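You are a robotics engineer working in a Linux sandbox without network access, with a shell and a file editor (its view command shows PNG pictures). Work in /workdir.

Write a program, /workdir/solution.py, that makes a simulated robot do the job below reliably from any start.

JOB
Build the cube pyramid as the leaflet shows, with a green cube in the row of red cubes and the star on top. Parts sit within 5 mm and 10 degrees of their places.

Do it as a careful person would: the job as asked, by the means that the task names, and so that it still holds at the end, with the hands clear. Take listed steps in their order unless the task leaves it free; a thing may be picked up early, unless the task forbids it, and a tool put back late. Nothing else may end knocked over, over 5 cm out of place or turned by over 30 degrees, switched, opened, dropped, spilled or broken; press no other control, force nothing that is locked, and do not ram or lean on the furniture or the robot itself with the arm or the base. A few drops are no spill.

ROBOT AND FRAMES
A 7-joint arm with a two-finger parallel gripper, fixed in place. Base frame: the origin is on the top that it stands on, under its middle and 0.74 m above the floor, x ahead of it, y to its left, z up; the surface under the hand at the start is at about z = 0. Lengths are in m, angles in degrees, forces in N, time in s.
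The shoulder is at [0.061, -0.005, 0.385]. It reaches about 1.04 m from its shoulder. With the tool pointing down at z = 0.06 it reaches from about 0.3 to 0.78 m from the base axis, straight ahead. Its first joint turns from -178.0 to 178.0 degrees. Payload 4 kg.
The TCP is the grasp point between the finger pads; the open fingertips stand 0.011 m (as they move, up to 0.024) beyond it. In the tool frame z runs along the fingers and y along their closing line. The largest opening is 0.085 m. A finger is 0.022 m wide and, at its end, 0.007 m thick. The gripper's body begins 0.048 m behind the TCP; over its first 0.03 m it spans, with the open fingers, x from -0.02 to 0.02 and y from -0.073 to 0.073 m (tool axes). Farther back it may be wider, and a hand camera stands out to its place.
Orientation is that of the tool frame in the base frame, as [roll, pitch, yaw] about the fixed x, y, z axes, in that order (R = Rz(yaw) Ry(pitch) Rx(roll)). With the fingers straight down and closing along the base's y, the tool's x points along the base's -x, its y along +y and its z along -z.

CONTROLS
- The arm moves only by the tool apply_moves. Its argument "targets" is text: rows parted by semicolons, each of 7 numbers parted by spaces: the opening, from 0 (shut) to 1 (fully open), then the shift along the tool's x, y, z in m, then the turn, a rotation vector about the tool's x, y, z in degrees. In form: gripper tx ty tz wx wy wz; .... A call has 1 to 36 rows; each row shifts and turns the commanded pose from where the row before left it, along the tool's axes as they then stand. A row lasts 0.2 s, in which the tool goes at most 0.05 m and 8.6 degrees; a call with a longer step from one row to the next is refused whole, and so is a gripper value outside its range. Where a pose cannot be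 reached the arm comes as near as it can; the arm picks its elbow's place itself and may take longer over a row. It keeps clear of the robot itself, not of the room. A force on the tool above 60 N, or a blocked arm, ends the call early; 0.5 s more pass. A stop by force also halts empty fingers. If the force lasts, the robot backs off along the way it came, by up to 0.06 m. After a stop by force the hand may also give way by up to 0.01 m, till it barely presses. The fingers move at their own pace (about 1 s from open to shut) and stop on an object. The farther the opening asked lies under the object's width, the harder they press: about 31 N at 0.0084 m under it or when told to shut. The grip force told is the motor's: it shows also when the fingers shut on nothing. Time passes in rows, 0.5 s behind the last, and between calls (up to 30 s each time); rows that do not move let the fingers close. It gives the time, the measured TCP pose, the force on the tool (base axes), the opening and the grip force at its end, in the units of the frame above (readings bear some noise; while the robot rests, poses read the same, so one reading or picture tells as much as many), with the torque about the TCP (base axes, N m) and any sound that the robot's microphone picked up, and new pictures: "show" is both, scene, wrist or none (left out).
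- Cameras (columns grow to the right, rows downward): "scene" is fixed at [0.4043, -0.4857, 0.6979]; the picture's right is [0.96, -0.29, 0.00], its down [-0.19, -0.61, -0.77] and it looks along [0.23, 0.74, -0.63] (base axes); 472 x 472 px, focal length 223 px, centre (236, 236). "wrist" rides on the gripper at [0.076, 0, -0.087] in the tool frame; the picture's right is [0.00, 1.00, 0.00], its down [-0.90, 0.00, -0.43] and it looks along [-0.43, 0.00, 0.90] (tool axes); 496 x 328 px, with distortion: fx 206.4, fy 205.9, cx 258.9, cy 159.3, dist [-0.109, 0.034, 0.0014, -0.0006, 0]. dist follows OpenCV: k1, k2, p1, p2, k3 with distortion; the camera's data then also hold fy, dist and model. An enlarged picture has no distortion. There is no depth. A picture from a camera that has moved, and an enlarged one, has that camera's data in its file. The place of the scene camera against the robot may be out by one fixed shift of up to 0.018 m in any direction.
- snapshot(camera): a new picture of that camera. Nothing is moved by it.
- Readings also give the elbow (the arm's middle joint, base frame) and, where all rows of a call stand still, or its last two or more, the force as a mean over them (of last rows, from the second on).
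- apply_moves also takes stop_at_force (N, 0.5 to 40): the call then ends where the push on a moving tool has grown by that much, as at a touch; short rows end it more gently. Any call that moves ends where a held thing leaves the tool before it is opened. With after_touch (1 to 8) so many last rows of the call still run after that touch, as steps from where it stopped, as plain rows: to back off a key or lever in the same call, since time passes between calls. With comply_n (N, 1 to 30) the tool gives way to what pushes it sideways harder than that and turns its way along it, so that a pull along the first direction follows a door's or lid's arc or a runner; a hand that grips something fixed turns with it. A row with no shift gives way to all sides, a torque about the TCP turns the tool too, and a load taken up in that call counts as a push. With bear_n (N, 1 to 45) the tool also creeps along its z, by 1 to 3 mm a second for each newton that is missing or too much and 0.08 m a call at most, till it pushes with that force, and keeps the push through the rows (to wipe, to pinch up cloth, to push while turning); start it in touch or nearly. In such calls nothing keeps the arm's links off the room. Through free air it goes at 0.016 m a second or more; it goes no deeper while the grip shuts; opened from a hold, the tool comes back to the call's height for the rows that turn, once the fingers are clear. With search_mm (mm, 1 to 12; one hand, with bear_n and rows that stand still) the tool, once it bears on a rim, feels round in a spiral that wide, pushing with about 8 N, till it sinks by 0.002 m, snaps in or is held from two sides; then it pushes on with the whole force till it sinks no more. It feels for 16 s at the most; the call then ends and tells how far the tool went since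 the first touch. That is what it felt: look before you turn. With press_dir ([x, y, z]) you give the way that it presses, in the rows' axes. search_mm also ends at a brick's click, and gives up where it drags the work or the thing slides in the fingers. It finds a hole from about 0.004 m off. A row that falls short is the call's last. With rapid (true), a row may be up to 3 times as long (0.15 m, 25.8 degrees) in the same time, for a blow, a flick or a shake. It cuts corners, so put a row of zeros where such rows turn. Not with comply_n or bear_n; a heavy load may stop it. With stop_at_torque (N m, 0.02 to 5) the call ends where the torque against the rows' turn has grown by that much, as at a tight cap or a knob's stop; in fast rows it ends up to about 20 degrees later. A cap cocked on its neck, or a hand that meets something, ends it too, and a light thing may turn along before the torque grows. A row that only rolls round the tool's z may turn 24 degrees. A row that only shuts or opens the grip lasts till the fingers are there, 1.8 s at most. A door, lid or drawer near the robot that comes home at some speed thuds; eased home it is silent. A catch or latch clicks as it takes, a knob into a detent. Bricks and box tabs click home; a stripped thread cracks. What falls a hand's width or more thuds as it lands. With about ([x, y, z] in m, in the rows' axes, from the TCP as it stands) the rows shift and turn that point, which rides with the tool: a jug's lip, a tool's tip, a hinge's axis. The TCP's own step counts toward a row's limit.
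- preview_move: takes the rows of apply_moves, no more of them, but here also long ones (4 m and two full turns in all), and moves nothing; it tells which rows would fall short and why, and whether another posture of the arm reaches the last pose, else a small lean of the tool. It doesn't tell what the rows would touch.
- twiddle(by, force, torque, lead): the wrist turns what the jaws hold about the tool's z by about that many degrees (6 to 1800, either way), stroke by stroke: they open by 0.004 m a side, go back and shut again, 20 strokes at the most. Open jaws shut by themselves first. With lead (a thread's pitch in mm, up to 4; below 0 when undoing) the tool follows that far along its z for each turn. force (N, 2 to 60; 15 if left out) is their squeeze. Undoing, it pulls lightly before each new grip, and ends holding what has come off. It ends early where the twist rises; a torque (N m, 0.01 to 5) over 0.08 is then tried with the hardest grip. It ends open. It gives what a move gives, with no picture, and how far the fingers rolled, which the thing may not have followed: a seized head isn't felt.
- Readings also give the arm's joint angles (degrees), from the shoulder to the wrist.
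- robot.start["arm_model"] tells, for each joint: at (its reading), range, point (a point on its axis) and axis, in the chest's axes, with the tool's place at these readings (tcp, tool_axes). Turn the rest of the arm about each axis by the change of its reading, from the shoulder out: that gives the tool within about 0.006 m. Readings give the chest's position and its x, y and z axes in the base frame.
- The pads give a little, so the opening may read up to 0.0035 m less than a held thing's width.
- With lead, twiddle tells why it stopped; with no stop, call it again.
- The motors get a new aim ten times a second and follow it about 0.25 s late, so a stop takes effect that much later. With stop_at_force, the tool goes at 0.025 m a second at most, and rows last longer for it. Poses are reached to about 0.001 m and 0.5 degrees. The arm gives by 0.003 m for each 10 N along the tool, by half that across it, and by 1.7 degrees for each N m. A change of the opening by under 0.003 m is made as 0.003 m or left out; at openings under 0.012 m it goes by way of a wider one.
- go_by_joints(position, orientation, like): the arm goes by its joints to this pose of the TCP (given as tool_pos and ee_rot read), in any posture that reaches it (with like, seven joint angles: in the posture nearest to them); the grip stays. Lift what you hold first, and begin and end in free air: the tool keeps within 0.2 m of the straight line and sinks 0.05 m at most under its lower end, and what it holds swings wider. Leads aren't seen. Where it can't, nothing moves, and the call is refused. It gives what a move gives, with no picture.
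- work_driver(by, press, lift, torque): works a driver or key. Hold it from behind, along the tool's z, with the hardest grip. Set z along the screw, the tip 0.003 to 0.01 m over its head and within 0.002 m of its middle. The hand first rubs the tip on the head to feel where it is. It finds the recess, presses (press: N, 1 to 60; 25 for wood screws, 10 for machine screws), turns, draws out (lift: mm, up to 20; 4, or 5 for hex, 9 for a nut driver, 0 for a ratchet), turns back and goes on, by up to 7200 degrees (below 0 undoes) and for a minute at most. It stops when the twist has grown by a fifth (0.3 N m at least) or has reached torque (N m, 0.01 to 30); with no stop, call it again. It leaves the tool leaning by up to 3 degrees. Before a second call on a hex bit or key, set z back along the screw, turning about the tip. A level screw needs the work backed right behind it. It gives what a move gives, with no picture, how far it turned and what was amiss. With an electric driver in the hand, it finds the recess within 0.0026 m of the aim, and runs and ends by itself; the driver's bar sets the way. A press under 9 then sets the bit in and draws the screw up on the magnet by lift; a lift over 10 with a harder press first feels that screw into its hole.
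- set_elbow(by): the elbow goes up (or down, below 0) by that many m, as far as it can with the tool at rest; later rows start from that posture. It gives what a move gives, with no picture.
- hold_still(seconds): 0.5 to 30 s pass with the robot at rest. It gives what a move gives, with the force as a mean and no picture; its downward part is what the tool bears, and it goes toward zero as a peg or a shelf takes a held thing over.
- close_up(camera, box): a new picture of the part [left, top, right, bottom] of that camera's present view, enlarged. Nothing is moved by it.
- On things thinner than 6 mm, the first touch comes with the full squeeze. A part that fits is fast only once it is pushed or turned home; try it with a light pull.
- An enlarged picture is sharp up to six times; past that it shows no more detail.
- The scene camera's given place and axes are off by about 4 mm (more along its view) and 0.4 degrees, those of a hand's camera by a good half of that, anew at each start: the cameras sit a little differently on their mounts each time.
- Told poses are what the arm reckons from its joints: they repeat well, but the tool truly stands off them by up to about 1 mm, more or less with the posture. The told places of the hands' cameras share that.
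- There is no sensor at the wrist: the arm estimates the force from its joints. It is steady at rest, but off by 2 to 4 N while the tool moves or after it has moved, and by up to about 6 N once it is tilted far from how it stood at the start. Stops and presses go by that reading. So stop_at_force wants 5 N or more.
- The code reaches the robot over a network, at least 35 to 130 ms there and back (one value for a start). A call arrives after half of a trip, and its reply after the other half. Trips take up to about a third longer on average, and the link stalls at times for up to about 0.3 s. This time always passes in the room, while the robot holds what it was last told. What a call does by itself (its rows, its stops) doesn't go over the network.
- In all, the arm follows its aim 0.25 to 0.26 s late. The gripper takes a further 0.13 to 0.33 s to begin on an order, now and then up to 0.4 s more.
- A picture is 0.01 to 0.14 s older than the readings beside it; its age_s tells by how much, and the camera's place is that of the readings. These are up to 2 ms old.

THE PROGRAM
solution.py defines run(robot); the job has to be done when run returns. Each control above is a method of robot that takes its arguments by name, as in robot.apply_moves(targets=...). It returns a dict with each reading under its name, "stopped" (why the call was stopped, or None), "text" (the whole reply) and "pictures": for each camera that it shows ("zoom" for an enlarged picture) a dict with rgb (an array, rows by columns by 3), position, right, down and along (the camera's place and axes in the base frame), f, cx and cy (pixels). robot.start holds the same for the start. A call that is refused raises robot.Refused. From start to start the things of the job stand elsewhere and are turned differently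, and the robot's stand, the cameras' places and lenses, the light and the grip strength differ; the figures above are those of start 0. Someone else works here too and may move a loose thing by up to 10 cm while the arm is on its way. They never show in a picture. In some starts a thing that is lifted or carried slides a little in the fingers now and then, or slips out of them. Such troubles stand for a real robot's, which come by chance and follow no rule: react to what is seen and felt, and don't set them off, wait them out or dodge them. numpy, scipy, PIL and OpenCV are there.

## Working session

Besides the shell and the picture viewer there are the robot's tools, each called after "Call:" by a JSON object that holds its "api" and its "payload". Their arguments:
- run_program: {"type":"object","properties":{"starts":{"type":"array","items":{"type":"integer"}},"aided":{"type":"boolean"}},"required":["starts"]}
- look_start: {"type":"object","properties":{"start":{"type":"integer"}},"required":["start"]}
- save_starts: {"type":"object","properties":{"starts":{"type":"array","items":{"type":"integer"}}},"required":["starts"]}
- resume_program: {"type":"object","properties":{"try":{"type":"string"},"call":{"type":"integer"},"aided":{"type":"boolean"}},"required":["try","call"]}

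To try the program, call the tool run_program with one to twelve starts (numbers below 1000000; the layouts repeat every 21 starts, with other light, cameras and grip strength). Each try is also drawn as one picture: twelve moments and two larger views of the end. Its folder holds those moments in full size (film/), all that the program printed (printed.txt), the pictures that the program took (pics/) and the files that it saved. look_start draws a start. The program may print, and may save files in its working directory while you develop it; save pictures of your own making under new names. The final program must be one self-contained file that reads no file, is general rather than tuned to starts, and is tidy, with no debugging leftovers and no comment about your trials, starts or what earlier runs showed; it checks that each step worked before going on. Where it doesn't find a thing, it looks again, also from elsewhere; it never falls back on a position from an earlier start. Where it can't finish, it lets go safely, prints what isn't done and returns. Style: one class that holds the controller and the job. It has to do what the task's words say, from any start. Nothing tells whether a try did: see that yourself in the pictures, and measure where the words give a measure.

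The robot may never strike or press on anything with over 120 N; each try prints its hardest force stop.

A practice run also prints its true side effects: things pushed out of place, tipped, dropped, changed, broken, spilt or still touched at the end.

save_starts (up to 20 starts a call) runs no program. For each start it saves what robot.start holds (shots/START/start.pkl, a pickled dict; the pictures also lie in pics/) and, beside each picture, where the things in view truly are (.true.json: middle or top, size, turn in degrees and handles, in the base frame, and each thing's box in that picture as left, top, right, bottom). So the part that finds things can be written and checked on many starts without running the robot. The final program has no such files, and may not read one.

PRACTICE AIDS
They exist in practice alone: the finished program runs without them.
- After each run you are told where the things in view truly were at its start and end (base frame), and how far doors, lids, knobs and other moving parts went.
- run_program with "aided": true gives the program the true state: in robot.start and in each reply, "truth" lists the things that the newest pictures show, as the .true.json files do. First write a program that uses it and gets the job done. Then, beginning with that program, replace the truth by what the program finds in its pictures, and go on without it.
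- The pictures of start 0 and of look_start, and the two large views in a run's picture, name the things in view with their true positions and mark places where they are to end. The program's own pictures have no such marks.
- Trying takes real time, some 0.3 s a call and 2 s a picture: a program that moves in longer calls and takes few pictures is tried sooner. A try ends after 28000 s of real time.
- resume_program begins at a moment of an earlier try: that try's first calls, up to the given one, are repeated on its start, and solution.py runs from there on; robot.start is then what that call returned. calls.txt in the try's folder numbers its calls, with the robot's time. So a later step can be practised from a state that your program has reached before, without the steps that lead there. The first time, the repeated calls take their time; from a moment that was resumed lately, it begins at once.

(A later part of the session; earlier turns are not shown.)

```bash
cd /workdir/dev; sed -n 1,345p p4_job.py
```

```text
class PyramidBuilder:
    """The controller and the job. A step that fails raises RuntimeError and is planned anew."""

    def __init__(self, robot):
        self.robot = robot
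        self.slots = pyramid_slots()
        self.stand = None
        self.leaflet = None
        self.spots = []
        self.parts = []
        self.lost = 0
        self.held = None
        self.opening = FULL_OPENING
        self.read(robot.start)
        self.aim = self.tool
        self.mount = np.linalg.inv(self.tool) @ camera_pose(robot.start["pictures"]["wrist"])
        self.doubt = np.diag(np.r_[MOUNT_ERROR, FLAT] ** 2)

    # Moving

    def read(self, reply):
        self.tool = pose_from(reply)
        self.width = reply["gripper_width"]
        self.force = np.array(reply["contact_force"])
        self.joints = np.radians(reply["joint angles"])

    def follow(self, poses, **options):
        """Move through closely spaced poses; tells whether nothing stopped the arm."""
        for first in range(0, len(poses), 36):
            batch = poses[first:first + 36]
            reply = self.robot.apply_moves(targets=row_text([self.aim, *batch], self.opening), **options)
            self.read(reply)
            self.aim = self.tool if reply["stopped"] else batch[-1]
            if self.held and self.width < self.held.hold.width - 0.006:
                self.held = None
                raise RuntimeError("the part slipped out of the fingers")
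            if reply["stopped"]:
                return False
        return True

    def glide(self, poses):
        """Move through free air and come to rest; what the arm then misses by corrects the aim."""
        if not self.follow(poses + poses[-1:] * 2) or distance(self.tool, self.aim) > 0.008:
            raise RuntimeError("the arm was stopped on its way")
        self.aim = blend(self.aim, self.tool, 0.6)

    def move(self, goal):
        self.glide(steps_between(self.aim, goal, 0.025, np.radians(6)))

    def feel_toward(self, goal):
        """Move slowly, and no farther than to a touch; tells whether the way was free."""
        start, line = self.aim[:3, 3], goal[:3, 3] - self.aim[:3, 3]
        stride = np.clip(np.linalg.norm(line) / 6, 0.002, 0.005)
        if self.follow(steps_between(self.aim, goal, stride, np.radians(2)), stop_at_force=TOUCH_FORCE):
            return True
        self.aim = make_pose(start + line * ((self.tool[:3, 3] - start) @ line) / (line @ line), goal[:3, :3])
        return False

    def settle(self, goal, tolerance):
        """Creep up on the goal until the held part's foot is that near it sideways, or touches."""
        foot, force = carry(self.held.grip, -self.held.shape.height / 2 * UP), self.force
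        for attempt in range(8):
            miss = carry(goal, foot) - carry(self.tool, foot)
            if (np.linalg.norm(miss[:2]) < tolerance * (1 + attempt / 6) and abs(miss[2]) < 0.001
                    or np.linalg.norm(self.force - force) > 6):
                return
            self.move(goal)

    def set_opening(self, opening):
        self.opening = opening
        self.follow([self.aim])

    def can_follow(self, poses):
        """Whether the robot's own preview finds the poses in reach."""
        poses = poses[::-1][::len(poses) // 36 + 1][::-1]
        return "would fall short" not in self.robot.preview_move(
            targets=row_text([self.aim, *poses], self.opening))

    def route_to(self, goal):
        """The poses of the lowest route to the goal that is clear and in reach, if there is one."""
        start, end = tool_state(self.aim), tool_state(goal)
        roll = self.joints[6] + wrap(wrist_roll(self.aim) - self.joints[6])
        end[3] = start[3] + wrap(end[3] - wrist_roll(goal)) - wrap(start[3] - roll) + wrist_roll(goal) - roll
        hand, room = self.hand(), self.room(self.parts)
        ends = [(pose, clearance(pose, hand, room) - 0.003) for pose in (self.aim, goal)]
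        for margin, route in itertools.product((0.015, 0.005), routes(start, end)):
            if all(clearance(pose, hand, room) > min(margin, *(gap + 0.2 * distance(pose, at) for at, gap in ends))
                   for pose in poses_along(route, 0.02, np.radians(5))):
                poses = poses_along(route, 0.04, np.radians(8)) + [goal]
                if self.can_follow(poses):
                    return poses
        return None

    def unwind(self):
        """Rise above everything and go by the joints to a plain posture, with the elbow up."""
        self.follow(steps_between(self.aim, shifted(self.aim, (0.38 - self.aim[2, 3]) * UP), 0.025, 1))
        self.aim = self.tool
        if self.tool[2, 3] < 0.33:
            raise RuntimeError("the hand cannot rise")
        bearing = bearing_of((self.tool if self.stand is None else self.stand)[:3, 3])
        home = tool_pose(SHOULDER + 0.4 * turn("z", bearing) @ X, bearing)
        self.read(self.robot.go_by_joints(
            position=home[:3, 3].tolist(), like=[np.degrees(bearing), 20, 0, 85, 0, 75, 0],
            orientation=Rotation.from_matrix(home[:3, :3]).as_euler("xyz", True).tolist()))
        self.aim = self.tool

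    def travel(self, goal):
        """Go through free air to the goal; a flipped wrist or a dead end calls for a new posture."""
        flipped = self.joints[5] < 0 and abs(self.joints[4]) > 1.3
        poses = None if flipped else self.route_to(goal)
        if poses is None:
            self.unwind()
            poses = self.route_to(goal)
        if poses is None:
            raise RuntimeError("there is no clear route")
        self.glide(poses)

    def hand(self):
        if self.held:
            return packed(hand_solids(self.width) + moved(self.held.shape.solids, self.held.grip))
        return packed(hand_solids(self.width) + finger_solids(self.opening))

    def room(self, parts):
        """What the arm has to keep clear of, with the given parts."""
        solids = [TABLE] + solids_of(parts)
        if self.leaflet is not None:
            solids += moved(LEAFLET_ROOM, self.leaflet) + moved(STAND_SHAPE.solids, self.stand)
        return packed(solids)

    # Seeing

    def look(self, box=None):
        """A view from the wrist camera, enlarged if a box is given."""
        if box is None:
            view = make_view(self.robot.snapshot(camera="wrist")["pictures"]["wrist"])
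        else:
            view = make_view(self.robot.close_up(camera="wrist", box=box)["pictures"]["zoom"])
        view.tool, view.pose = self.tool, self.tool @ self.mount
        view.hand = moved(finger_solids(self.width), self.tool)
        if self.held:
            self.measure_grip(view, box is not None)
            view.hand += moved(self.held.shape.solids, self.tool @ self.held.grip)
        return view

    def fuse(self, view, fit, spread, pose=None):
        """Correct the camera's mount and the stand's pose by the edges of a fit.

        The fit is of the stand, or of a held part that is at the pose to within the spread; the
        part's corrected pose is returned.
        """
        def model(values):
            mount, stand = self.mount @ twist_pose(values[:6]), self.stand @ twist_pose(values[6:12])
            view.pose = view.tool @ mount
            return mount, stand, (stand if pose is None else pose) @ twist_pose(values[12:])

        values, doubt = kalman_step(lambda values: edge_misses(view, fit, model(values)[2]),
                                    block_diag(self.doubt, np.diag(spread ** 2)))
        self.doubt = doubt[:12, :12]
        self.mount, self.stand, pose = model(values)
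        return pose

    def measure_grip(self, view, enlarged):
        """Find the held part in the view; it can slide between the pads and turn about them."""
        part, axis = self.held, np.abs(self.held.hold.axis)
        blockers = solids_of(self.parts)
        slides = sorted(itertools.product((0, 1, -1, 2, -2), (0, -1, 1, -2, -3, -4), (0, 1, -1, 2, -2)),
                        key=lambda slide: np.abs(slide).sum())
        starts = (shifted(self.tool @ part.grip, 0.004 * (x * self.tool[:3, 0] + z * UP))
                  @ twist_pose(np.r_[0, 0, 0, 0.2 * angle * axis]) for x, z, angle in slides)
        fit = best_fit(view, part.shape, starts, np.r_[0.003 - 0.0023 * axis, 0.008 + 0.09 * axis], 0.003, blockers)
        if fit.share < 0.5 or fit.count < 25:
            return
        gripped = self.tool @ part.gripped
        slide = np.linalg.inv(gripped) @ fit.pose
        if abs(slide[2, 3]) > 0.0025 or angle_between(gripped, fit.pose) > np.radians(4.5):
            part.gripped = np.linalg.inv(self.tool) @ fit.pose
            part.grip, part.slid = part.gripped, True
        elif enlarged:
            spread = np.r_[0.003 - 0.0028 * axis, 0.004 + 0.02 * part.slid * axis]
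            spread[2] = 0.002 if part.slid else 0.0006
            part.grip = np.linalg.inv(self.tool) @ self.fuse(view, fit, spread, gripped)

    def sight_stand(self, view):
        """Follow the tray's rim, which seems to shift a little with the arm's posture."""
        fit = fit_edges(view, STAND_SHAPE, self.stand, (0.001, 0.001, 0.001, 0, 0, 0.005), 0.002,
                        solids_of(self.parts))
        if fit.share > 0.7 and fit.count > 12:
            self.doubt[6:, 6:] += np.diag(POSTURE_ERROR ** 2)
            self.fuse(view, fit, READING_ERROR)

    def scenery(self):
        return ROBOT_BODY + moved([LEAFLET_CARD], self.leaflet) + moved(STAND_SHAPE.solids, self.stand)

    def observe(self, view):
        """Bring the list of parts up to date with what the view shows."""
        for part in sorted(self.parts, key=lambda part: distance(part.pose, view.pose)):
            self.track(view, part)
        clear = open_area(view, moved([LEAFLET_CARD], self.leaflet))
        least = 0.15 * (CUBE * view.f / view.pose[2, 3]) ** 2
        for colour in COLOUR_NAMES:
            known = clear & open_area(view, solids_of([part for part in self.parts if part.colour == colour]))
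            for blob in blobs((view.labels == colour) & known, least)[:12]:
                self.discover(view, blob, colour, known & (blob | (view.labels == 0)), 2)
        self.match_slots()

    def fit_part(self, view, shape, pose, reach, blockers):
        """Fit a part as standing level, unless a tilted or raised pose fits far better."""
        levels = [shape.height / 2] + [slot.pose[2, 3] for slot in self.slots if slot.shape is shape]
        level = min(levels, key=lambda z: abs(z - pose[2, 3]))
        flat = Record(share=-1.0)
        if abs(level - pose[2, 3]) < 0.01 and pose[2, 2] > 0.9:
            flat = fit_edges(view, shape, flat_pose(*pose[:2, 3], level, yaw_of(pose)), FLAT, reach, blockers)
        if flat.share > 0.65:
            return flat
        free = fit_edges(view, shape, pose, FREE, reach, blockers)
        free.pose = righted(shape, free.pose)
        clearly = angle_between(free.pose, flat_pose(0, 0, 0, yaw_of(free.pose))) > np.radians(8)
        return free if flat.share < 0 or (free.share > 0.8 and (clearly or flat.share < 0.4)) else flat

    def track(self, view, part):
        """Refine a part's pose if the view is a good one, and forget the part if it is not there."""
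        filled = [slot for slot in self.slots if slot.part]
        span = distance(view.pose, part.pose)
        if span > max(0.45, part.span) or any(part is below.part for slot in filled for below in slot.rests_on):
            return
        blockers = self.scenery() + solids_of(without(self.parts, part))
        sight, cover = colour_cover(view, part.shape, part.pose, part.colour, blockers)
        seated = any(part is slot.part for slot in filled)
        if seated:
            good_view = self.over_tray(view.tool[:3, 3]) and view.pose[2, 3] - part.pose[2, 3] > 0.87 * span
        else:
            good_view = span < max(NEAR, 0.9 * part.span)
        if sight < (0.5 if seated else 0.35) or (cover > 0.5 and not good_view):
            return
        fit = self.fit_part(view, part.shape, part.pose, 0.001 + 0.008 * part.span, blockers)
        if fit.share > 0.65 and colour_cover(view, part.shape, fit.pose, part.colour, blockers)[1] > 0.5:
            if fit.count > 20 and (seated or sight > 0.7 or part.span < NEAR):
                part.pose, part.span = fit.pose, span
        elif cover < 0.3 or (sight > 0.8 and fit.share < (0.4 if seated or span > NEAR else 0.65)):
            self.parts = without(self.parts, part)
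        self.match_slots()

    def guess_part(self, view, blob, colour, known):
        """The likeliest part behind a patch of colour, on the table or on the stand, if any."""
        middle = middle_of(blob)
        levels = [0.0] + [level for level in TRAY_FLOOR + CUBE * np.arange(len(ROWS) + 1)
                          if self.over_tray(on_level(view, middle, level + CUBE / 2)[0])
                          and level < max([TRAY_FLOOR] + [part.pose[2, 3] for part in self.parts]) + CUBE * 0.6]
        blockers = self.scenery() + solids_of(self.parts)
        best, likeliest = 0.0, None
        for shape, level in itertools.product((CUBE_SHAPE, STAR_SHAPE)[:1 + (colour == YELLOW)], levels):
            for index, rest in enumerate(shape.rests):
                yaws = np.arange(0, 2 * np.pi / (1 if index else shape.symmetry), np.radians(10))
                share, pose = match_outline(view, shape, blob, known, [shifted(rest, level * UP)], yaws)
                if share < 0.65 or not self.within_reach(pose):
                    continue
                span = distance(view.pose, pose)
                fit = self.fit_part(view, shape, pose, 0.002 + 0.006 * span, blockers)
                sight, cover = colour_cover(view, shape, fit.pose, colour, blockers)
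                merit = share + 0.3 * fit.share * (span < 0.4) - 0.05 * (level > 0) - 0.1 * (index > 0)
                if (merit > best and sight > 0.4 and cover > 0.6 and (fit.share > 0.55 or share > 0.8)
                        and all(distance(fit.pose, part.pose) > 0.8 * CUBE for part in self.parts)):
                    best = merit
                    likeliest = Record(colour=colour, shape=shape, pose=fit.pose,
                                       span=span if sight > 0.7 else max(span, 0.4))
        return likeliest

    def discover(self, view, blob, colour, known, splits):
        """Add the part that a patch of colour shows, or the several that it is made of."""
        part = self.guess_part(view, blob, colour, known)
        span = np.linalg.norm(on_level(view, middle_of(blob), CUBE / 2)[0] - view.pose[:3, 3])
        if part:
            self.parts.append(part)
        elif splits and 1.5 < blob.sum() / (CUBE * view.f / span) ** 2 < 8:
            for half in split_in_two(blob):
                self.discover(view, half, colour, known & (half | ~blob), splits - 1)

    def in_stand(self, point):
        return carry(np.linalg.inv(self.stand), point)

    def over_tray(self, point):
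        return (np.abs(self.in_stand(point)[:2]) < np.add(TRAY_OUTER, 0.008)).all()

    def within_reach(self, pose):
        return (np.linalg.norm((pose[:3, 3] - SHOULDER)[:2]) < 1.02
                and carry(np.linalg.inv(self.leaflet), pose[:3, 3])[1] < 0.2)

    def match_slots(self):
        """Note which part sits in each slot, well within the tolerance and on a sound base."""
        for slot in self.slots:
            seat = self.stand @ slot.pose
            slot.part = next((part for part in self.parts
                              if suits(part, slot) and all(below.part for below in slot.rests_on)
                              and distance(part.pose, seat) < (0.0046 if part is slot.part else 0.0036)
                              and any(angle_between(pose, seat) < np.radians(7)
                                      for pose in alike_poses(CUBE_SHAPE, part.pose))), None)

    def loose_parts(self):
        return without(self.parts, *(slot.part for slot in self.slots))

    def parts_amiss(self):
        """The parts that lie on the stand but not in a slot, the highest first."""
        return sorted((part for part in self.loose_parts()
                       if part.pose[2, 3] > TRAY_FLOOR and self.over_tray(part.pose[:3, 3])),
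                      key=lambda part: -part.pose[2, 3])

    def missing(self):
        """How many of the job's parts are nowhere to be seen."""
        parts = self.parts + ([self.held] if self.held else [])
        return sum(sum(suits(part, slot) for part in parts) <= sum(suits(other, slot) for other in self.slots[:i])
                   for i, slot in enumerate(self.slots))

    # Getting to know the room

    def find_stand(self):
        """The stand's rough pose, from the fixed camera or from turning the hand's camera."""
        views = [make_view(self.robot.snapshot(camera="scene")["pictures"]["scene"]), self.look()]
        bearing = bearing_of(self.aim[:3, 3])
        self.move(shifted(self.aim, max(0.0, 0.33 - self.aim[2, 3]) * UP))
        for roll in np.radians([120, 40, -40, -120, 0]):
            share, stand = max(map(spot_stand, views), key=lambda match: match[0])
            if share > 0.7:
                return stand
            self.travel(tool_pose((*(SHOULDER + 0.36 * turn("z", 0.7 * bearing) @ X)[:2], 0.36), bearing + roll))
            views = [self.look()]
        raise RuntimeError("the stand is not to be seen")

    def survey(self):
        """Find the stand, its front, the leaflet and the parts, and calibrate the camera."""
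        stand = self.find_stand()
        bearing = bearing_of(stand[:3, 3])
        rolls = np.radians([105, 0, -105]) * np.sign(self.joints[6] or 1)
        views = []
        for roll in rolls:
            self.travel(tool_pose(stand[:3, 3] + 0.42 * UP, bearing + roll, 0.15))
            views.append(self.look())
        share, stand = max(map(spot_stand, views), key=lambda match: match[0])
        if share < 0.7:
            raise RuntimeError("the stand is not where it seemed to be")
        leaflet, share = fit_leaflet(views, stand)
        if share < 0.5:
            raise RuntimeError("the leaflet is not to be seen")
        if carry(np.linalg.inv(stand), leaflet[:3, 3])[1] < 0:
```

```bash
cd /workdir/dev; sed -n 345,700p p4_job.py
```

```text
        if carry(np.linalg.inv(stand), leaflet[:3, 3])[1] < 0:
            stand = stand @ flat_pose(0, 0, 0, np.pi)
        self.stand, self.leaflet = stand, leaflet
        self.calibrate(bearing + rolls[::-1])
        for view in views:
            view.pose = view.tool @ self.mount
            self.observe(view)
        self.search()
        self.choose_spots()

    def calibrate(self, headings):
        """Look at the tray's rim from close by, with the hand turned to each of the headings."""
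        sightings = 0
        for heading, lean in zip(headings, (0.3, -0.1, 0.3)):
            self.travel(tool_pose(carry(self.stand, TRAY_RIM * UP), heading, lean) @ make_pose((-0.022, 0, -0.155)))
            view = self.look(AHEAD_BOX)
            fit = fit_stand(view, self.stand)
            if fit.share > 0.7:
                self.fuse(view, fit, READING_ERROR + POSTURE_ERROR)
                sightings += 1
        if sightings < 2:
            raise RuntimeError("the stand's rim is not clearly seen")
        self.doubt[6:, 6:] += np.diag(4 * POSTURE_ERROR ** 2)

    def look_closely(self, part):
        """Observe a part from as near and as steeply as the hand has room for."""
        hand, room = self.hand(), self.room(self.parts)
        for back, lean, roll in itertools.product((0.1, 0.16, 0.25), np.radians([0, 20, -20, 40, 60]),
                                                  np.radians([0, 60, -60])):
            tool = tool_pose(part.pose[:3, 3], bearing_of(part.pose[:3, 3]) + roll, lean) @ make_pose(-back * UP)
            if clearance(tool, hand, room) > 0.02:
                self.travel(tool)
                self.observe(self.look())
                return

    def search(self):
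        """Look over the table from one place after another until all parts are known.

        From afar the star can pass for a cube, so a yellow part too many is looked at closely.
        """
        for part in self.loose_parts():
            if part.colour == YELLOW and sum(suits(other, part) for other in self.parts) > 1:
                self.look_closely(part)
        places = [self.in_stand(self.aim[:3, 3])[:2], (0, -0.05), (0.2, -0.05), (-0.2, -0.05), (0, -0.2),
                  (0.35, 0), (-0.35, 0)]
        for (along, across), roll in itertools.product(places, np.radians([70, -70])):
            if not self.missing():
                break
            point = carry(self.stand, np.array([along, min(across, 0.08), 0.36])) - SHOULDER
            point[:2] *= np.clip(np.linalg.norm(point[:2]), 0.36, 0.62) / np.linalg.norm(point[:2])
            tool = tool_pose(SHOULDER + point, bearing_of(SHOULDER + point) + roll, 0.2)
            if clearance(tool, self.hand(), self.room(self.parts)) > 0.02:
                self.travel(tool)
                self.observe(self.look())
        self.lost = self.missing()

    def choose_spots(self):
        """Places in easy reach, amid where the parts lie, to set a part down for a new grip."""
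        patch = ConvexHull([pose[:2, 3] for pose in [self.stand, self.leaflet] + [part.pose for part in self.parts]])
        grid = carry(self.stand, np.array([(x, y, 0) for x in np.arange(-0.45, 0.46, 0.025)
                                           for y in np.arange(-0.3, 0.11, 0.025)]))
        self.spots = [spot for spot in grid
                      if (patch.equations @ np.r_[spot[:2], 1]).max() < 0.03
                      and 0.34 < np.linalg.norm((spot - SHOULDER)[:2]) < 0.65 and bearing_of(spot) < 1.3
                      and (np.abs(self.in_stand(spot)[:2]) > (0.19, 0.12)).any()]

    # Planning

    def seat_for(self, slot, part, grasp):
        """The slot's pose on the stand, turned so that the hand has room to set the part there."""
        seats = [seat for seat in alike_poses(slot.shape, slot.pose) if abs(seat[1, :3] @ grasp.hold.axis) > 0.9]
        tools = [(self.stand @ seat @ np.linalg.inv(grasp.grip), seat) for seat in seats]
        room = self.room(without(self.parts, part))
        for tool, seat in sorted(tools, key=lambda pair: abs(wrist_roll(pair[0]))):
            if (abs(wrist_roll(tool)) < MOST_ROLL and tool[2, 2] < -0.9
                    and has_room(tool, grasp.hold.width + RELEASE, room)):
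                return seat
        return None

    def free_spot(self):
        """A pose on the table, away from other parts, from which the held part is easy to take.

        It is upright if the grip allows; otherwise the part is laid down to be righted next.
        """
        part, room = self.held, self.room(self.parts)

        def cost(spot):
            gap = min([0.11] + [np.linalg.norm((other.pose[:3, 3] - spot)[:2]) for other in self.parts])
            return np.linalg.norm(spot - self.aim[:3, 3]) - 20 * gap

        spots = sorted(self.spots, key=cost)[:60]
        rests = [pose for rest in part.shape.rests for pose in alike_poses(part.shape, rest) if can_rest(pose, part)]
        for rest, roll, spot in itertools.product(rests, np.radians([0, 45, -45, 90, -90]), spots):
            yaw = bearing_of(spot) + roll - tool_state(self.tool_for(rest))[3]
            placed = Record(shape=part.shape, pose=flat_pose(*spot, yaw) @ rest)
            if has_room(self.tool_for(placed.pose), part.hold.width + RELEASE, room) and (
                    not self.is_awkward(placed) if rest[2, 2] > 0.9 else self.righting_grasp(placed)):
                return placed.pose
        raise RuntimeError("there is no free spot on the table")

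    def is_awkward(self, part):
        """Whether the part would be hard to grip plainly once the pyramid stands."""
        room = self.room([Record(shape=slot.shape, pose=self.stand @ slot.pose) for slot in self.slots[:-1]])
        return part.pose[2, 2] < 0.9 or not any(
            has_room(grasp.tool, grasp.opening, room) for grasp in grasp_choices(part, True))

    def grasps(self, part, plain):
        """The grasps of a part for which the hand has room, the best first."""
        room = self.room(without(self.parts, part))
        for grasp in grasp_choices(part, plain):
            if has_room(grasp.tool, grasp.opening, room):
                grasp.grip = grip_of(grasp)
                yield grasp

    def righting_grasp(self, part):
        """A grasp with which the part can be stood upright on the table, if there is one."""
        return next((grasp for grasp in self.grasps(part, False) if can_rest(part.shape.rests[0], grasp)), None)

    def plan_grasp(self, part, slot):
        """A grasp with which the part can go into the slot or, without a slot, onto the table."""
        if slot is None:
            return self.righting_grasp(part) or next(self.grasps(part, False), None)
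        return next((grasp for grasp in self.grasps(part, True)
                     if self.seat_for(slot, part, grasp) is not None), None)

    def choose(self, slot):
        """The part to pick next, and the slot if it can go there directly.

        Parts that lie amiss on the stand come first, then those that are hard to grip. Where
        such a part or a wanted one can't be gripped, its neighbours are taken away.
        """
        loose = sorted(self.loose_parts(), key=lambda part: distance(part.pose, self.stand))
        awkward = self.parts_amiss()[:1] or list(filter(self.is_awkward, loose))
        wanted = [part for part in loose if suits(part, slot)]
        for parts in awkward, neighbours(loose, awkward), wanted, neighbours(loose, wanted):
            for goal, part in itertools.product((slot, None), parts):
                if (goal is None or suits(part, slot)) and self.plan_grasp(part, goal):
                    return part, goal
        for part in wanted:
            self.look_closely(part)
        raise RuntimeError(f"no part can be had for the {slot.name}")

    # Handling

    def pick(self, part, slot):
        """Go to the part, look at it again and lift it; nothing is gripped if it has gone."""
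        for looks in range(3):
            grasp = self.plan_grasp(part, slot)
            if grasp is None:
                raise RuntimeError("there is no room to grip the part")
            standoff, self.opening = backed_off(grasp.tool), grasp.opening
            near = distance(standoff, self.aim) < 0.012 and angle_between(standoff, self.aim) < 0.2
            (self.move if near else self.travel)(standoff)
            if looks == 2 or (looks and near):
                break
            self.observe(self.look())
            part = next((other for other in self.loose_parts()
                         if suits(other, part) and distance(other.pose, part.pose) < 0.02), None)
            if part is None:
                return
        if abs(self.width - self.opening) > 0.004:
            self.set_opening(grasp.opening)
        self.feel_toward(grasp.tool)
        if distance(self.tool, grasp.tool) < 0.003:
            self.set_opening(0.0)
            if abs(self.width - grasp.hold.width) < 0.0035:
                grasp.tool = make_pose(self.tool[:3, 3], grasp.tool[:3, :3])
                part.grip = part.gripped = grip_of(grasp)
                part.hold, part.slid = grasp.hold, False
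                self.held, self.parts = part, without(self.parts, part)
            else:
                self.set_opening(grasp.opening)
        self.move(standoff)
        if not self.held:
            self.observe(self.look())
            raise RuntimeError("the grip failed")

    def tool_for(self, pose, rise=0.0):
        """The tool pose that holds the part that high above a pose."""
        return shifted(pose, rise * UP) @ np.linalg.inv(self.held.grip)

    def lower(self, pose, rise):
        """Take the held part straight down to that height above the pose; tells if it got there."""
        level = self.tool_for(pose, rise)[2, 3]
        self.feel_toward(shifted(self.aim, (level - self.tool[2, 3]) * UP))
        return self.tool[2, 3] < level + 0.0022

    def let_go(self):
        """Open the fingers, draw back and see where the part stands."""
        part, self.held = self.held, None
        part.pose, part.span = righted(part.shape, self.tool @ part.grip), 0.25
        self.parts.append(part)
        self.set_opening(min(part.hold.width + RELEASE, FULL_OPENING))
        self.move(backed_off(self.aim))
        self.observe(self.look())

    def set_down(self):
        """Stand the held part on a free spot of the table."""
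        spot = self.free_spot()
        self.travel(backed_off(self.tool_for(spot)))
        self.observe(self.look())
        if any(distance(other.pose, spot) < 0.055 for other in self.parts):
            raise RuntimeError("the spot on the table is taken")
        self.look(HELD_BOX)
        goal = self.tool_for(spot)
        self.move(backed_off(goal))
        self.feel_toward(goal)
        if self.tool[2, 3] > goal[2, 3] + 0.025:
            self.move(backed_off(goal))
            raise RuntimeError("the part met something above the table")
        self.let_go()

    def spaced(self, slot, seat, gap):
        """The seat's place in the room, that far from its neighbours and the tray's ends.

        The cubes in the tray close up toward its ends, which leaves room for the middle one.
        """
        if slot.shape is STAR_SHAPE:
            top, pose = slot.rests_on[0].part.pose, self.stand @ seat
            return flat_pose(*top[:2, 3], pose[2, 3], yaw_of(pose) + wrap(yaw_of(top) - yaw_of(pose), np.pi / 2))
        low, high = np.array([-1, 1]) * (TRAY_INNER[0] - CUBE / 2) - seat[0, 3]
        for part in self.parts:
            along, across, up = self.in_stand(part.pose[:3, 3]) - seat[:3, 3]
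            if abs(up) < CUBE / 3 and abs(across) < CUBE / 2:
                low, high = (max(low, along + CUBE), high) if along < 0 else (low, min(high, along - CUBE))
        if high - low < -0.002 or low > 0.004 or high < -0.004:
            raise RuntimeError(f"the place of the {slot.name} is not free")
        wish = 0.0 if slot.rests_on else 0.001 * np.sign(seat[0, 3])
        shift = np.clip(wish, low + gap, high - gap) if high - low > 2 * gap else (low + high) / 2
        return self.stand @ shifted(seat, shift * X)

    def look_at_seat(self, slot):
        """See the held part, the stand and the parts around the slot in one picture."""
        view = self.look(HELD_BOX)
        if not slot.rests_on:
            self.sight_stand(view)
        self.observe(view)
        if not all(below.part for below in slot.rests_on):
            raise RuntimeError(f"the {slot.name} has no sound base")

    def insert(self, slot, seat, start, end, nudges):
        """Line the held part up at one height over its seat and lower it to the other."""
        for nudge in nudges:
            self.look_at_seat(slot)
            entry = shifted(self.spaced(slot, seat, 0.003), turn("z", tool_state(self.aim)[3])[:, :2] @ nudge / 1000)
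            self.settle(self.tool_for(entry, start), 0.0003 + 0.008 * start)
            if self.lower(entry, end):
                return
            self.move(shifted(self.aim, (self.tool_for(entry, start)[2, 3] - self.aim[2, 3]) * UP))
        raise RuntimeError(f"the {slot.name} does not go into its place")

    def place(self, slot, seat):
        """Bring the held part in from the side, line it up over its seat and lower it."""
        is_cube = slot.shape is CUBE_SHAPE
        hover = 0.015 + (CUBE if is_cube else slot.lip)
        side = np.sign(self.in_stand(self.aim[:3, 3])[1]) * Y
        self.travel(self.tool_for(self.stand @ shifted(seat, 0.06 * side), hover))
        self.look_at_seat(slot)
        if self.seat_for(slot, self.held, self.held) is None:
            return
        self.move(self.tool_for(self.spaced(slot, seat, 0.003), hover))
        self.insert(slot, seat, hover, slot.lip + 0.003, GAP_NUDGES)
        if slot.lip:
            self.insert(slot, seat, slot.lip + 0.003, slot.lip - 0.004, TRAY_NUDGES if is_cube else SOCKET_NUDGES)
        goal = self.spaced(slot, seat, 0.001 if slot.rests_on else 0.0003)
        if is_cube:
            self.settle(self.tool_for(goal, 0.0025), 0.0007)
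        self.lower(goal, -0.001)
        self.let_go()

    # The job

    def fill(self, slot):
        """One step toward filling the slot."""
        if self.held:
            ready = suits(self.held, slot) and not self.parts_amiss()
            seat = self.seat_for(slot, self.held, self.held) if ready else None
            if seat is None:
                self.set_down()
            else:
                self.place(slot, seat)
            return
        if self.missing() > self.lost or not any(suits(part, slot) for part in self.loose_parts()):
            self.search()
        slot = self.open_slots()[0] if self.open_slots() else None
        if slot:
            self.pick(*self.choose(slot))

    def open_slots(self):
        return [slot for slot in self.slots if not slot.part]

    def inspect(self):
        """Take the hand clear of the pyramid and look at it once more, from the side."""
        for across in (-0.11, 0.11):
            tool = tool_pose(carry(self.stand, np.array([0, across, 0.37])), tool_state(self.aim)[3])
            if clearance(tool, self.hand(), self.room(self.parts)) > 0.03:
                self.travel(tool)
                break
        self.observe(self.look())

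    def withdraw(self):
        """Draw the hand back from whatever it stands close to."""
        if distance(self.aim, self.tool) > 0.004:
            self.aim = self.tool
        if self.aim[2, 3] < 0.09 or (self.stand is not None and self.over_tray(self.aim[:3, 3])):
            self.move(backed_off(self.aim, 0.05))

    def attempt(self, *steps):
        """Take the steps in turn; tells whether all of them worked."""
        try:
            for step in steps:
                step()
        except (RuntimeError, self.robot.Refused) as trouble:
            print(f"Setback: {trouble}.")
            return False
        return True

    def advance(self):
        """Do what is next."""
        if not self.spots:
            self.survey()
        else:
            self.fill(self.open_slots()[0])
        if not self.open_slots():
            self.inspect()

    def run(self):
        setbacks = 0
        for _ in range(MOST_STEPS):
            if not self.attempt(self.advance):
                setbacks += 1
                self.attempt(self.withdraw)
            if not self.open_slots():
                print("The pyramid stands, with the star on top.")
                return
            if setbacks > MOST_SETBACKS:
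                break
        for _ in range(3):
            if self.held and not self.attempt(self.set_down):
                self.attempt(self.withdraw)
        print("Not done:", ", ".join(slot.name for slot in self.open_slots()))


def run(robot):
    PyramidBuilder(robot).run()
```

```bash
cd /workdir/dev; cat p2_vision.py; cat tail.py; cat chaos.py; cat summ.sh; cat rp.py
```

```text
def edge_points(shape, eye):
    """The shape's edge points as seen from an eye in its frame, and how much each tells.

    A cube's edges are rounded: its outline lies where the line of sight grazes the round, and
    where an edge between two faces shows depends on the light.
    """
    if shape is not CUBE_SHAPE:
        return shape.points, np.ones(len(shape.points))
    outward = np.sign(shape.points) * (np.abs(shape.tangents) < 0.5) / np.sqrt(2)
    grazing = np.cross(shape.tangents, shape.points - eye)
    grazing /= np.linalg.norm(grazing, axis=1, keepdims=True)
    agree = (grazing * outward).sum(1, keepdims=True)
    on_outline = agree ** 2 > 0.45
    normals = np.where(on_outline, grazing * np.sign(agree), outward)
    return shape.points + CUBE_ROUND * (normals - np.sqrt(2) * outward), np.where(on_outline[:, 0], 1, 0.1)


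def visible_edges(view, shape, pose, blockers):
    """The edge points that the view shows apart from their neighbours, with tangents and weights."""
    eye = view.pose[:3, 3]
    own, weights = edge_points(shape, carry(np.linalg.inv(pose), eye))
    points = carry(pose, own)
    pixels = project(view, points)
    seen = np.ones(len(points), bool)
    for step in ((4, 4), (-4, 4), (4, -4), (-4, -4)):
        seen &= values_at(view.valid, pixels + step)
    index = np.flatnonzero(seen)
    index = index[~hidden(points[index], eye, moved(shape.solids, pose), -0.0007)]
    index = index[~hidden(points[index], eye, blockers + view.hand, 0.0015)]
    along = project(view, points[index] + shape.tangents[index] @ pose[:3, :3].T * 1e-3) - pixels[index]
    length = np.linalg.norm(along, axis=1, keepdims=True) + 1e-9
    along /= length
    apart = pixels[index][None] - pixels[index][:, None]
    lengthwise = np.abs((apart * along[:, None]).sum(2))
    crosswise = np.abs(apart[..., 0] * along[:, None, 1] - apart[..., 1] * along[:, None, 0])
    depth = np.linalg.norm(points[index] - eye, axis=1)
    crowded = ((crosswise < 3) & (lengthwise < 3 * length + 1) & (np.abs(along @ along.T) > 0.9)
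               & (depth[:, None] - depth[None] > 0.008)).any(1)
    index = index[~crowded & (length[:, 0] > 0.3e-3 * view.f / depth)]
    return own[index], shape.tangents[index], weights[index]


def find_edges(view, points, tangents, reach):
    """The picture's edges within reach pixels across the model's: places, normals, strengths."""
    pixels = project(view, points)
    along = project(view, points + tangents * 1e-3) - pixels
    along /= np.linalg.norm(along, axis=1, keepdims=True) + 1e-9
    normals = np.c_[-along[:, 1], along[:, 0]]
    steps = np.arange(-np.ceil(2 * reach) - 2, np.ceil(2 * reach) + 3) / 2
    grid = (pixels[:, None, None] + steps[:, None, None] * normals[:, None, None]
            + np.array([-1.5, 0, 1.5])[:, None] * along[:, None, None])
    profile = np.stack([map_coordinates(channel, [grid[..., 1], grid[..., 0]], order=1, mode="nearest")
                        for channel in np.moveaxis(view.image, 2, 0)], -1).mean(2)
    slope = np.linalg.norm(profile[:, 2:] - profile[:, :-2], axis=2)
    before, at, after = slope[:, :-2], slope[:, 1:-1], slope[:, 2:]
    peaks = np.where((at >= before) & (at >= after), at, 0)
    best = (peaks / (1 + (steps[2:-2] / reach) ** 2)).argmax(1)
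    pick = (np.arange(len(points)), best)
    bend = np.minimum(before[pick] - 2 * at[pick] + after[pick], -1e-6)
    offsets = steps[2:-2][best] + np.clip(0.25 * (before[pick] - after[pick]) / bend, -0.5, 0.5)
    return pixels + offsets[:, None] * normals, normals, peaks[pick]


def fit_edges(view, shape, pose, spread, reach, blockers):
    """Fit the shape to the view's edges, from a pose that is good to reach metres.

    The spread tells how far the pose may give along and about its own axes. The result holds
    the pose, the share of the visible edge that was found, and the edge places themselves.
    """
    scale = view.f / distance(view.pose, pose)
    finest = max(1.5, 0.0006 * scale)
    spread, twist, start = np.array(spread), np.zeros(6), pose
    for window in np.geomspace(max(reach * scale, finest), finest, 4):
        points, tangents, weights = visible_edges(view, shape, pose, blockers)
        if len(points) < 8:
            return Record(pose=start, share=0.0, count=0)
        places, normals, strength = find_edges(view, carry(pose, points), tangents @ pose[:3, :3].T, window)
        trust = np.clip((strength - 0.015) / 0.04, 0, 1)
        for _ in range(4):
            world = carry(pose, points)
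            local = (world - view.pose[:3, 3]) @ view.pose[:3, :3]
            miss = ((project(view, world) - places) * normals).sum(1)
            slope = np.c_[normals, -(normals * local[:, :2]).sum(1) / local[:, 2]] * view.f / local[:, 2:]
            slope = slope @ view.pose[:3, :3].T @ start[:3, :3]
            arms = (world - pose[:3, 3]) @ start[:3, :3]
            jacobian = np.c_[slope, np.cross(arms, slope)] * spread
            weight = weights * trust / (1 + (miss / (0.35 * window)) ** 2)
            twist -= np.linalg.solve(jacobian.T @ (jacobian * weight[:, None]) + np.eye(6),
                                     jacobian.T @ (weight * miss) + twist)
            pose = start @ twist_pose(twist * spread)
    found = (np.abs(miss) < 0.6 * finest) & (trust > 0.3)
    return Record(pose=pose, share=np.average(found, weights=weights), count=int(found.sum()),
                  points=points[found], places=places[found], normals=normals[found], weights=weights[found])


def best_fit(view, shape, poses, spread, reach, blockers):
    """The best of the fits from several poses, or the first one that leaves no doubt."""
    fits = []
    for pose in poses:
        fits.append(fit_edges(view, shape, pose, spread, reach, blockers))
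        if fits[-1].share > 0.85:
            break
    return max(fits, key=lambda fit: fit.share)


def open_area(view, blockers):
    """The pixels that neither the hand nor any of the blockers covers."""
    eye, along = view.pose[:3, 3], view.pose[:3, 2]
    ahead = [solid.corners for solid in blockers + view.hand if ((solid.corners - eye) @ along).max() > 0.02]
    covered = cv2.dilate(silhouette(view, ahead).astype(np.uint8), np.ones((5, 5), np.uint8))
    return view.valid & (covered == 0)


def colour_cover(view, shape, pose, colour, blockers):
    """How much of the shape is in sight, and how much of that has the colour."""
    points = carry(pose, shape.core)
    pixels = project(view, points)
    seen = values_at(view.valid, pixels) & ~hidden(points, view.pose[:3, 3], blockers + view.hand, 0.002)
    return seen.mean(), np.count_nonzero(values_at(view.labels, pixels[seen]) == colour) / max(seen.sum(), 1)


def split_in_two(mask):
    """A mask's halves along its longest axis."""
    rows, cols = np.nonzero(mask)
    offsets = np.c_[cols, rows] - middle_of(mask)
    first = offsets @ np.linalg.eigh(offsets.T @ offsets)[1][:, 1] > 0
    half = np.zeros_like(mask)
    half[rows[first], cols[first]] = True
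    return half, mask & ~half


def fit_leaflet(views, stand):
    """The foot of the leaflet that stands beside the stand, and the share of its print seen."""
    colours, xs, ups = np.array(LEAFLET_PRINT).T
    marks = np.c_[xs, ups * np.sin(LEAFLET_LEAN), ups * np.cos(LEAFLET_LEAN)]
    misses = [{colour: cv2.distanceTransform((view.labels != colour).astype(np.uint8), cv2.DIST_L2, 3)
               for colour in COLOUR_NAMES} for view in views]

    def scores(feet):
        cos, sin = np.cos(feet[:, 2:]), np.sin(feet[:, 2:])
        points = np.stack([feet[:, :1] + cos * marks[:, 0] - sin * marks[:, 1],
                           feet[:, 1:2] + sin * marks[:, 0] + cos * marks[:, 1],
                           0 * cos + marks[:, 2]], -1)
        hits = []
        for view, miss in zip(views, misses):
            pixels = project(view, points)
            hits.append([values_at(view.valid, pixels[:, i])
                         / (1 + (values_at(miss[colour], pixels[:, i]) / 3) ** 2)
                         for i, colour in enumerate(colours)])
        return np.mean(hits, axis=(0, 1)), np.max(hits, axis=0).mean(0)

    feet = np.array([(*carry(stand, np.array([x, side * y, 0]))[:2], yaw_of(stand) + (side < 0) * np.pi + yaw)
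                     for side in (1, -1) for x in np.arange(-0.2, 0.201, 0.01)
                     for y in np.arange(0.1, 0.401, 0.01) for yaw in np.arange(-0.3, 0.31, 0.06)])
    best = feet[scores(feet)[0].argmax()]
    feet = best + np.array(list(itertools.product(np.linspace(-1, 1, 11), repeat=3))) * (0.012, 0.012, 0.06)
    score, seen = scores(feet)
    x, y, yaw = feet[score >= 0.99 * score.max()].mean(0)
    return flat_pose(x, y, 0, yaw), seen[score.argmax()]


def spot_stand(view):
    """How well the most stand-like wooden patch within reach matches, and the stand's pose."""
    known = open_area(view, []) & ~np.isin(view.labels, list(COLOUR_NAMES))
    matches = [(0.0, None)]
    for blob in blobs((view.labels == WOOD) & known, 60)[:8]:
        if 0.2 < np.linalg.norm((on_level(view, middle_of(blob), 0.03)[0] - SHOULDER)[:2]) < 0.8:
            matches.append(match_outline(view, STAND_SHAPE, blob, known, [np.eye(4)],
                                         np.radians(np.arange(0, 180, 3))))
    return max(matches, key=lambda match: match[0])


def fit_stand(view, stand):
    """Fit the tray's rim. Its edges lie close together, so the wood's ends decide between fits."""
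    def merit(fit):
        ends = np.array([rectangle(TRAY_OUTER[0] + step, 0.01, TRAY_RIM) for step in (-0.0025, 0.0025)])
        inside, outside = values_at(view.labels, project(view, carry(fit.pose, ends))) == WOOD
        return fit.share + 0.2 * np.mean(inside & ~outside)

    for axis in (Y, X, Y, X):
        starts = [stand @ make_pose(0.003 * step * axis) for step in range(-8, 9)]
        fit = max((fit_edges(view, STAND_SHAPE, start, (0.003, 0.003, 0.002, 0.002, 0.002, 0.03), 0.003, [])
                   for start in starts), key=merit)
        stand = flat_pose(*fit.pose[:2, 3], 0, yaw_of(fit.pose))
    return fit


def edge_misses(view, fit, pose):
    """How far a fit's points, put at the pose, lie from the edges found, in standard errors."""
    pixels = ((project(view, carry(pose, fit.points)) - fit.places) * fit.normals).sum(1)
    return pixels * np.sqrt(fit.weights) * distance(view.pose, pose) / view.f / 0.0006


def kalman_step(misses, covariance):
    """The likeliest values that bring misses(values) to zero, and their new covariance."""
    zero = np.zeros(len(covariance))
    slope = np.array([misses(zero + 1e-5 * step) - misses(zero) for step in np.eye(len(zero))]).T / 1e-5
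    gain = np.linalg.solve(slope @ covariance @ slope.T + np.eye(len(slope)), slope @ covariance).T
    return -gain @ misses(zero), covariance - gain @ slope @ covariance


# ---- development logging
import pickle as _pickle, time as _time
_LOG = open("log.txt", "w", buffering=1)
_S = Record(calls=0, time=0.0, states=[])
def _log(*a): print(f"[{_S.calls} {_S.time:.0f}s]", *a, file=_LOG)
def _mm(v): return (np.asarray(v) * 1e3).round(1).tolist()
def _dg(v): return np.degrees(v).round(1).tolist()
def _ps(p): return f"{_mm(p[:3,3])} yaw {_dg(yaw_of(p))} tilt {_dg(np.arccos(min(1,p[2,2])))}"
def _pn(p): return f"{COLOUR_NAMES[p.colour]}{'*' if p.shape is STAR_SHAPE else ''}@{_ps(p.pose)}"
class _Proxy:
    def __init__(s, r): s.r = r; s.start = r.start; s.Refused = r.Refused
    def __getattr__(s, name):
        def call(**k):
            _S.calls += 1
            out = getattr(s.r, name)(**k)
            _S.time = out.get("time", _S.time); _S.last = out
            if name == "preview_move" and "would fall short" in out: _log("PREVIEW", out["would fall short"][:200])
            if name == "set_elbow": _log("set_elbow", out["joint angles"])
            if out.get("stopped"): _log("STOPPED", out["stopped"][:150], out.get("contact_force"))
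            if out.get("sound"): _log("SOUND", out["sound"])
            return out
        return call
def _wrap(name, before=None, after=None):
    old = getattr(PyramidBuilder, name)
    def new(self, *a, **k):
        token = before(self, *a, **k) if before else None
        try: out = old(self, *a, **k)
        except RuntimeError as e:
            if not getattr(e, "logged", 0): _log("TROUBLE in", name, e); e.logged = 1
            raise
        if after: after(self, out, token, *a, **k)
        return out
    setattr(PyramidBuilder, name, new)
def _plain(p): return dict(colour=p.colour, star=p.shape is STAR_SHAPE, pose=p.pose, span=p.span, grip=getattr(p, "grip", None), gripped=getattr(p, "gripped", None), slid=getattr(p, "slid", False), hold=next((i for i, h in enumerate(p.shape.holds) if h is getattr(p, "hold", None)), 0))
def _snap(self, *a):
    _S.states.append(dict(call=_S.calls + 1, mount=self.mount, doubt=self.doubt.copy(), stand=self.stand, leaflet=self.leaflet, tool=self.tool, width=self.width, parts=[_plain(p) for p in self.parts], held=self.held and _plain(self.held)))
    _pickle.dump(_S.states, open("states.pkl", "wb"))
_wrap("look", _snap)
_wrap("follow", None, lambda s, o, t, poses, **k: _log(" move", len(poses), "F" if k else "", _mm(s.tool[:3, 3]), _dg(tool_state(s.tool)[3:]), "err", _mm(s.tool[:3, 3] - poses[-1][:3, 3]), "j", np.degrees(s.joints).round().astype(int).tolist(), "e", round(_S.last["elbow"][2] * 1e3), "w", round(s.width * 1e3, 1), "f", _S.last.get("contact_force")))
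_wrap("travel")
_wrap("unwind", lambda s: _log("UNWIND", _dg(s.joints)), lambda s, o, t: _log("  unwound", _dg(s.joints), _S.last.get("text", "")[:200].replace("\n", " ")))
def _cal(s): return f"mount {_mm((np.linalg.inv(_S.m0) @ s.mount)[:3, 3])} {_mm(cv2.Rodrigues((np.linalg.inv(_S.m0) @ s.mount)[:3, :3].copy())[0].ravel())} stand {_mm(s.stand[:2, 3])} {round(np.degrees(yaw_of(s.stand)), 2)}"
_wrap("fuse", None, lambda s, o, t, view, fit, spread, pose=None: pose is None and _log("  rim", round(fit.share, 2), fit.count, _cal(s)))
_wrap("calibrate", None, lambda s, o, t, h: _log("CAL", _cal(s), "leaflet", _ps(s.leaflet)))
def _obs(s, o, old, view):
    for p, pose in old:
        if not any(p is q for q in s.parts): _log("  GONE", _pn(p))
        elif distance(p.pose, pose) > 0.004: _log("  MOVED", _pn(p), _mm(distance(p.pose, pose)))
    new = [p for p in s.parts if not any(p is q for q, _ in old)]
    if len(new) > 8: _log("  NEW", len(new))
    else:
        for p in new: _log("  NEW", _pn(p))
_wrap("observe", lambda s, v: [(p, p.pose) for p in s.parts], _obs)
_best_fit = best_fit
def best_fit(*a):
    _S.fit = _best_fit(*a); return _S.fit
def _gr(s, o, old, view, big):
    d = s.held.grip[:3, 3]
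    _log("  grip", _mm(d), "change", _mm(d - old[:3, 3]), np.degrees(cv2.Rodrigues(s.held.grip[:3, :3] @ old[:3, :3].T)[0].ravel()).round(1), "share", round(_S.fit.share, 2), _S.fit.count, "free", _mm((np.linalg.inv(s.tool) @ _S.fit.pose)[:3, 3]), _dg(angle_between(s.tool @ s.held.grip, _S.fit.pose)), "SLID" if s.held.slid else "")
_wrap("measure_grip", lambda s, v, big: s.held.grip, _gr)
_wrap("pick", lambda s, p, slot: _log("PICK", _pn(p), "for", slot and slot.name))
_wrap("place", lambda s, slot, seat: _log("PLACE", slot.name))
_wrap("set_down", lambda s: _log("SET DOWN"))
_wrap("choose")
_wrap("search", lambda s: s.missing() and _log("SEARCH missing", s.missing()))
def _low(s, o, t, pose, rise):
    q = np.linalg.inv(pose) @ s.tool @ s.held.grip
    _log("  lower", "ok" if o else "JAM", "to", _mm(rise), "at", _mm((s.tool @ s.held.grip)[:3, 3] - pose[:3, 3]), "in stand", _mm(s.in_stand((s.tool @ s.held.grip)[:3, 3])), "f", _S.last.get("contact_force"), _S.last.get("ft_torque"))
_wrap("lower", None, _low)
def _lg(s, o, p, *a):
    q = np.linalg.inv(s.stand) @ p.pose
    _log("  RELEASED", "seen" if any(p is x for x in s.parts) else "NOT SEEN", _mm(q[:3, 3]), _dg(wrap(yaw_of(q), np.pi / 2)), "tilt", _dg(np.arccos(min(1, q[2, 2]))), "span", round(p.span, 2), "filled", sum(bool(x.part) for x in s.slots))
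_wrap("let_go", lambda s, *a: s.held, _lg)
def run(robot):
    b = PyramidBuilder(_Proxy(robot))
    t = _time.time(); _S.m0 = b.mount
    try: b.run()
    finally:
        _log("END real", round(_time.time() - t), "cpu", round(_time.process_time()))
        if b.stand is not None:
            _log("STAND", *b.stand[:2, 3], yaw_of(b.stand), _cal(b))
            for p in b.parts: _log(" final", _pn(p))


_C = Record(rng=None, star=0, cubes=0)
_glide = PyramidBuilder.glide
def _chaos(self, poses):
    if _C.rng is None: _C.rng = np.random.default_rng(int(self.robot.start["pictures"]["wrist"]["rgb"].sum()) + SEED)
    if self.held:
        star = self.held.shape is STAR_SHAPE
        p = (P_STAR if not _C.star else 0) if star else (P_CUBE if _C.cubes < MAX_CUBES else 0)
        if _C.rng.random() < p * min(1, len(poses) / 10):
            _C.star += star; _C.cubes += not star
            self.follow(poses[:_C.rng.integers(len(poses)) + 1])
            _log("CHAOS drop", COLOUR_NAMES[self.held.colour], "star" if star else "", _mm(self.tool[:3, 3]), "in stand", _mm(self.in_stand(self.tool[:3, 3])), "filled", sum(bool(x.part) for x in self.slots))
            self.robot.apply_moves(targets=row_text([self.aim, self.aim], self.width + 0.006))
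            self.follow([self.aim])
    _glide(self, poses)
PyramidBuilder.glide = _chaos
SEED, P_STAR, P_CUBE, MAX_CUBES = 0, 0.6, 0.05, 2
#!/bin/sh
for d in /workdir/runs/$1_*; do echo "== $(basename $d) $(grep END $d/log.txt | cut -c1-40) slid $(grep -c SLID $d/log.txt) setdown $(grep -c 'SET DOWN' $d/log.txt) gone $(grep -c GONE $d/log.txt) moves $(grep -c ' move' $d/log.txt)"; grep -E "TROUBLE|PREVIEW|NOT SEEN|CHAOS|UNWIND" $d/log.txt | cut -c1-110 | head -${2:-8}; done
from vw import *
from sol import *
import pickle,sys
from sheet import sheet
class R: pass
def unplain(d):
    if not d: return None
    sh=STAR_SHAPE if d['star'] else CUBE_SHAPE
    return Record(colour=d['colour'],shape=sh,pose=d['pose'],span=d['span'],grip=d['grip'],gripped=d.get('gripped',d['grip']),slid=d.get('slid',False),hold=sh.holds[d['hold']])
_cache={}
def states(run):
    if run not in _cache: _cache[run]=pickle.load(open(glob.glob(f'/workdir/runs/{run.rstrip(chr(47))}/states.pkl')[0],'rb'))
    return _cache[run]
def load(run,call):
    """builder in the state before the look of that call; b.look(...) replays it"""
    st=next(s for s in states(run) if s['call']==call)
    fs=sorted((f for f in glob.glob(f'/workdir/runs/{run.rstrip(chr(47))}/pics/*.png') if 'scene' not in f),key=lambda f:int(f.split('/')[-1].split('_')[0]))
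    f=fs[len(fs)-len(states(run))+[s['call'] for s in states(run)].index(call)]
    r=R(); r.start=dict(tool_pos=[0,0,0],ee_rot=[0,0,0],gripper_width=.085,contact_force=[0,0,0]); r.start['joint angles']=[0]*7
    P=pic(f); r.start['pictures']=dict(wrist=P); r.snapshot=r.close_up=lambda **k: dict(pictures=dict(wrist=P,zoom=P))
    b=PyramidBuilder(r); b.file=f; b.picture=P
    for k in ('mount','stand','leaflet','tool','width'): setattr(b,k,st[k])
    b.doubt=st.get('doubt',b.doubt).copy(); b.aim=b.tool; b.parts=[unplain(p) for p in st['parts']]; b.held=unplain(st['held'])
    if b.stand is not None: b.match_slots()
    return b
def show(view,items,k=2,raw=None):
    im=np.clip(view.image*190,0,255).astype(np.uint8)[...,::-1] if raw is None else raw[...,::-1]
    im=cv2.resize(im,None,fx=k,fy=k,interpolation=cv2.INTER_CUBIC)
    for pts,col in items:
        px=pts if pts.shape[1]==2 else project(view,pts)
        for q in (px+.5)*k-.5:
            if np.abs(q).max()<4000: cv2.circle(im,(int(round(q[0])),int(round(q[1]))),1,col,-1)
    return im
def vis(view,shape,pose,blockers=[]): return carry(pose,visible_edges(view,shape,pose,blockers)[0])
def overlay(run,call,k=2):
    b=load(run,call); v=b.look(); it=[]
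    if b.leaflet is not None:
        b.observe(v)
        it=[(vis(v,STAND_SHAPE,b.stand,solids_of(b.parts)),(255,0,0))]+[(vis(v,p.shape,p.pose,b.scenery()+solids_of(without(b.parts,p))),(255,0,255)) for p in b.parts]
    if b.held:
        v.hand=moved(finger_solids(b.width),b.tool); it.append((vis(v,b.held.shape,b.tool@b.held.grip),(0,255,255)))
    im=show(v,it,k); cv2.putText(im,str(call),(3,16),0,.6,(0,0,0),2); return im
if __name__=='__main__':
    k=float(sys.argv[2]); ims=[overlay(sys.argv[1],int(c),k) for c in sys.argv[3:]]
    sheet(ims,'/workdir/dev/a.png',min(len(ims),int(1650/496/k)),int(496*k),int(330*k))
```

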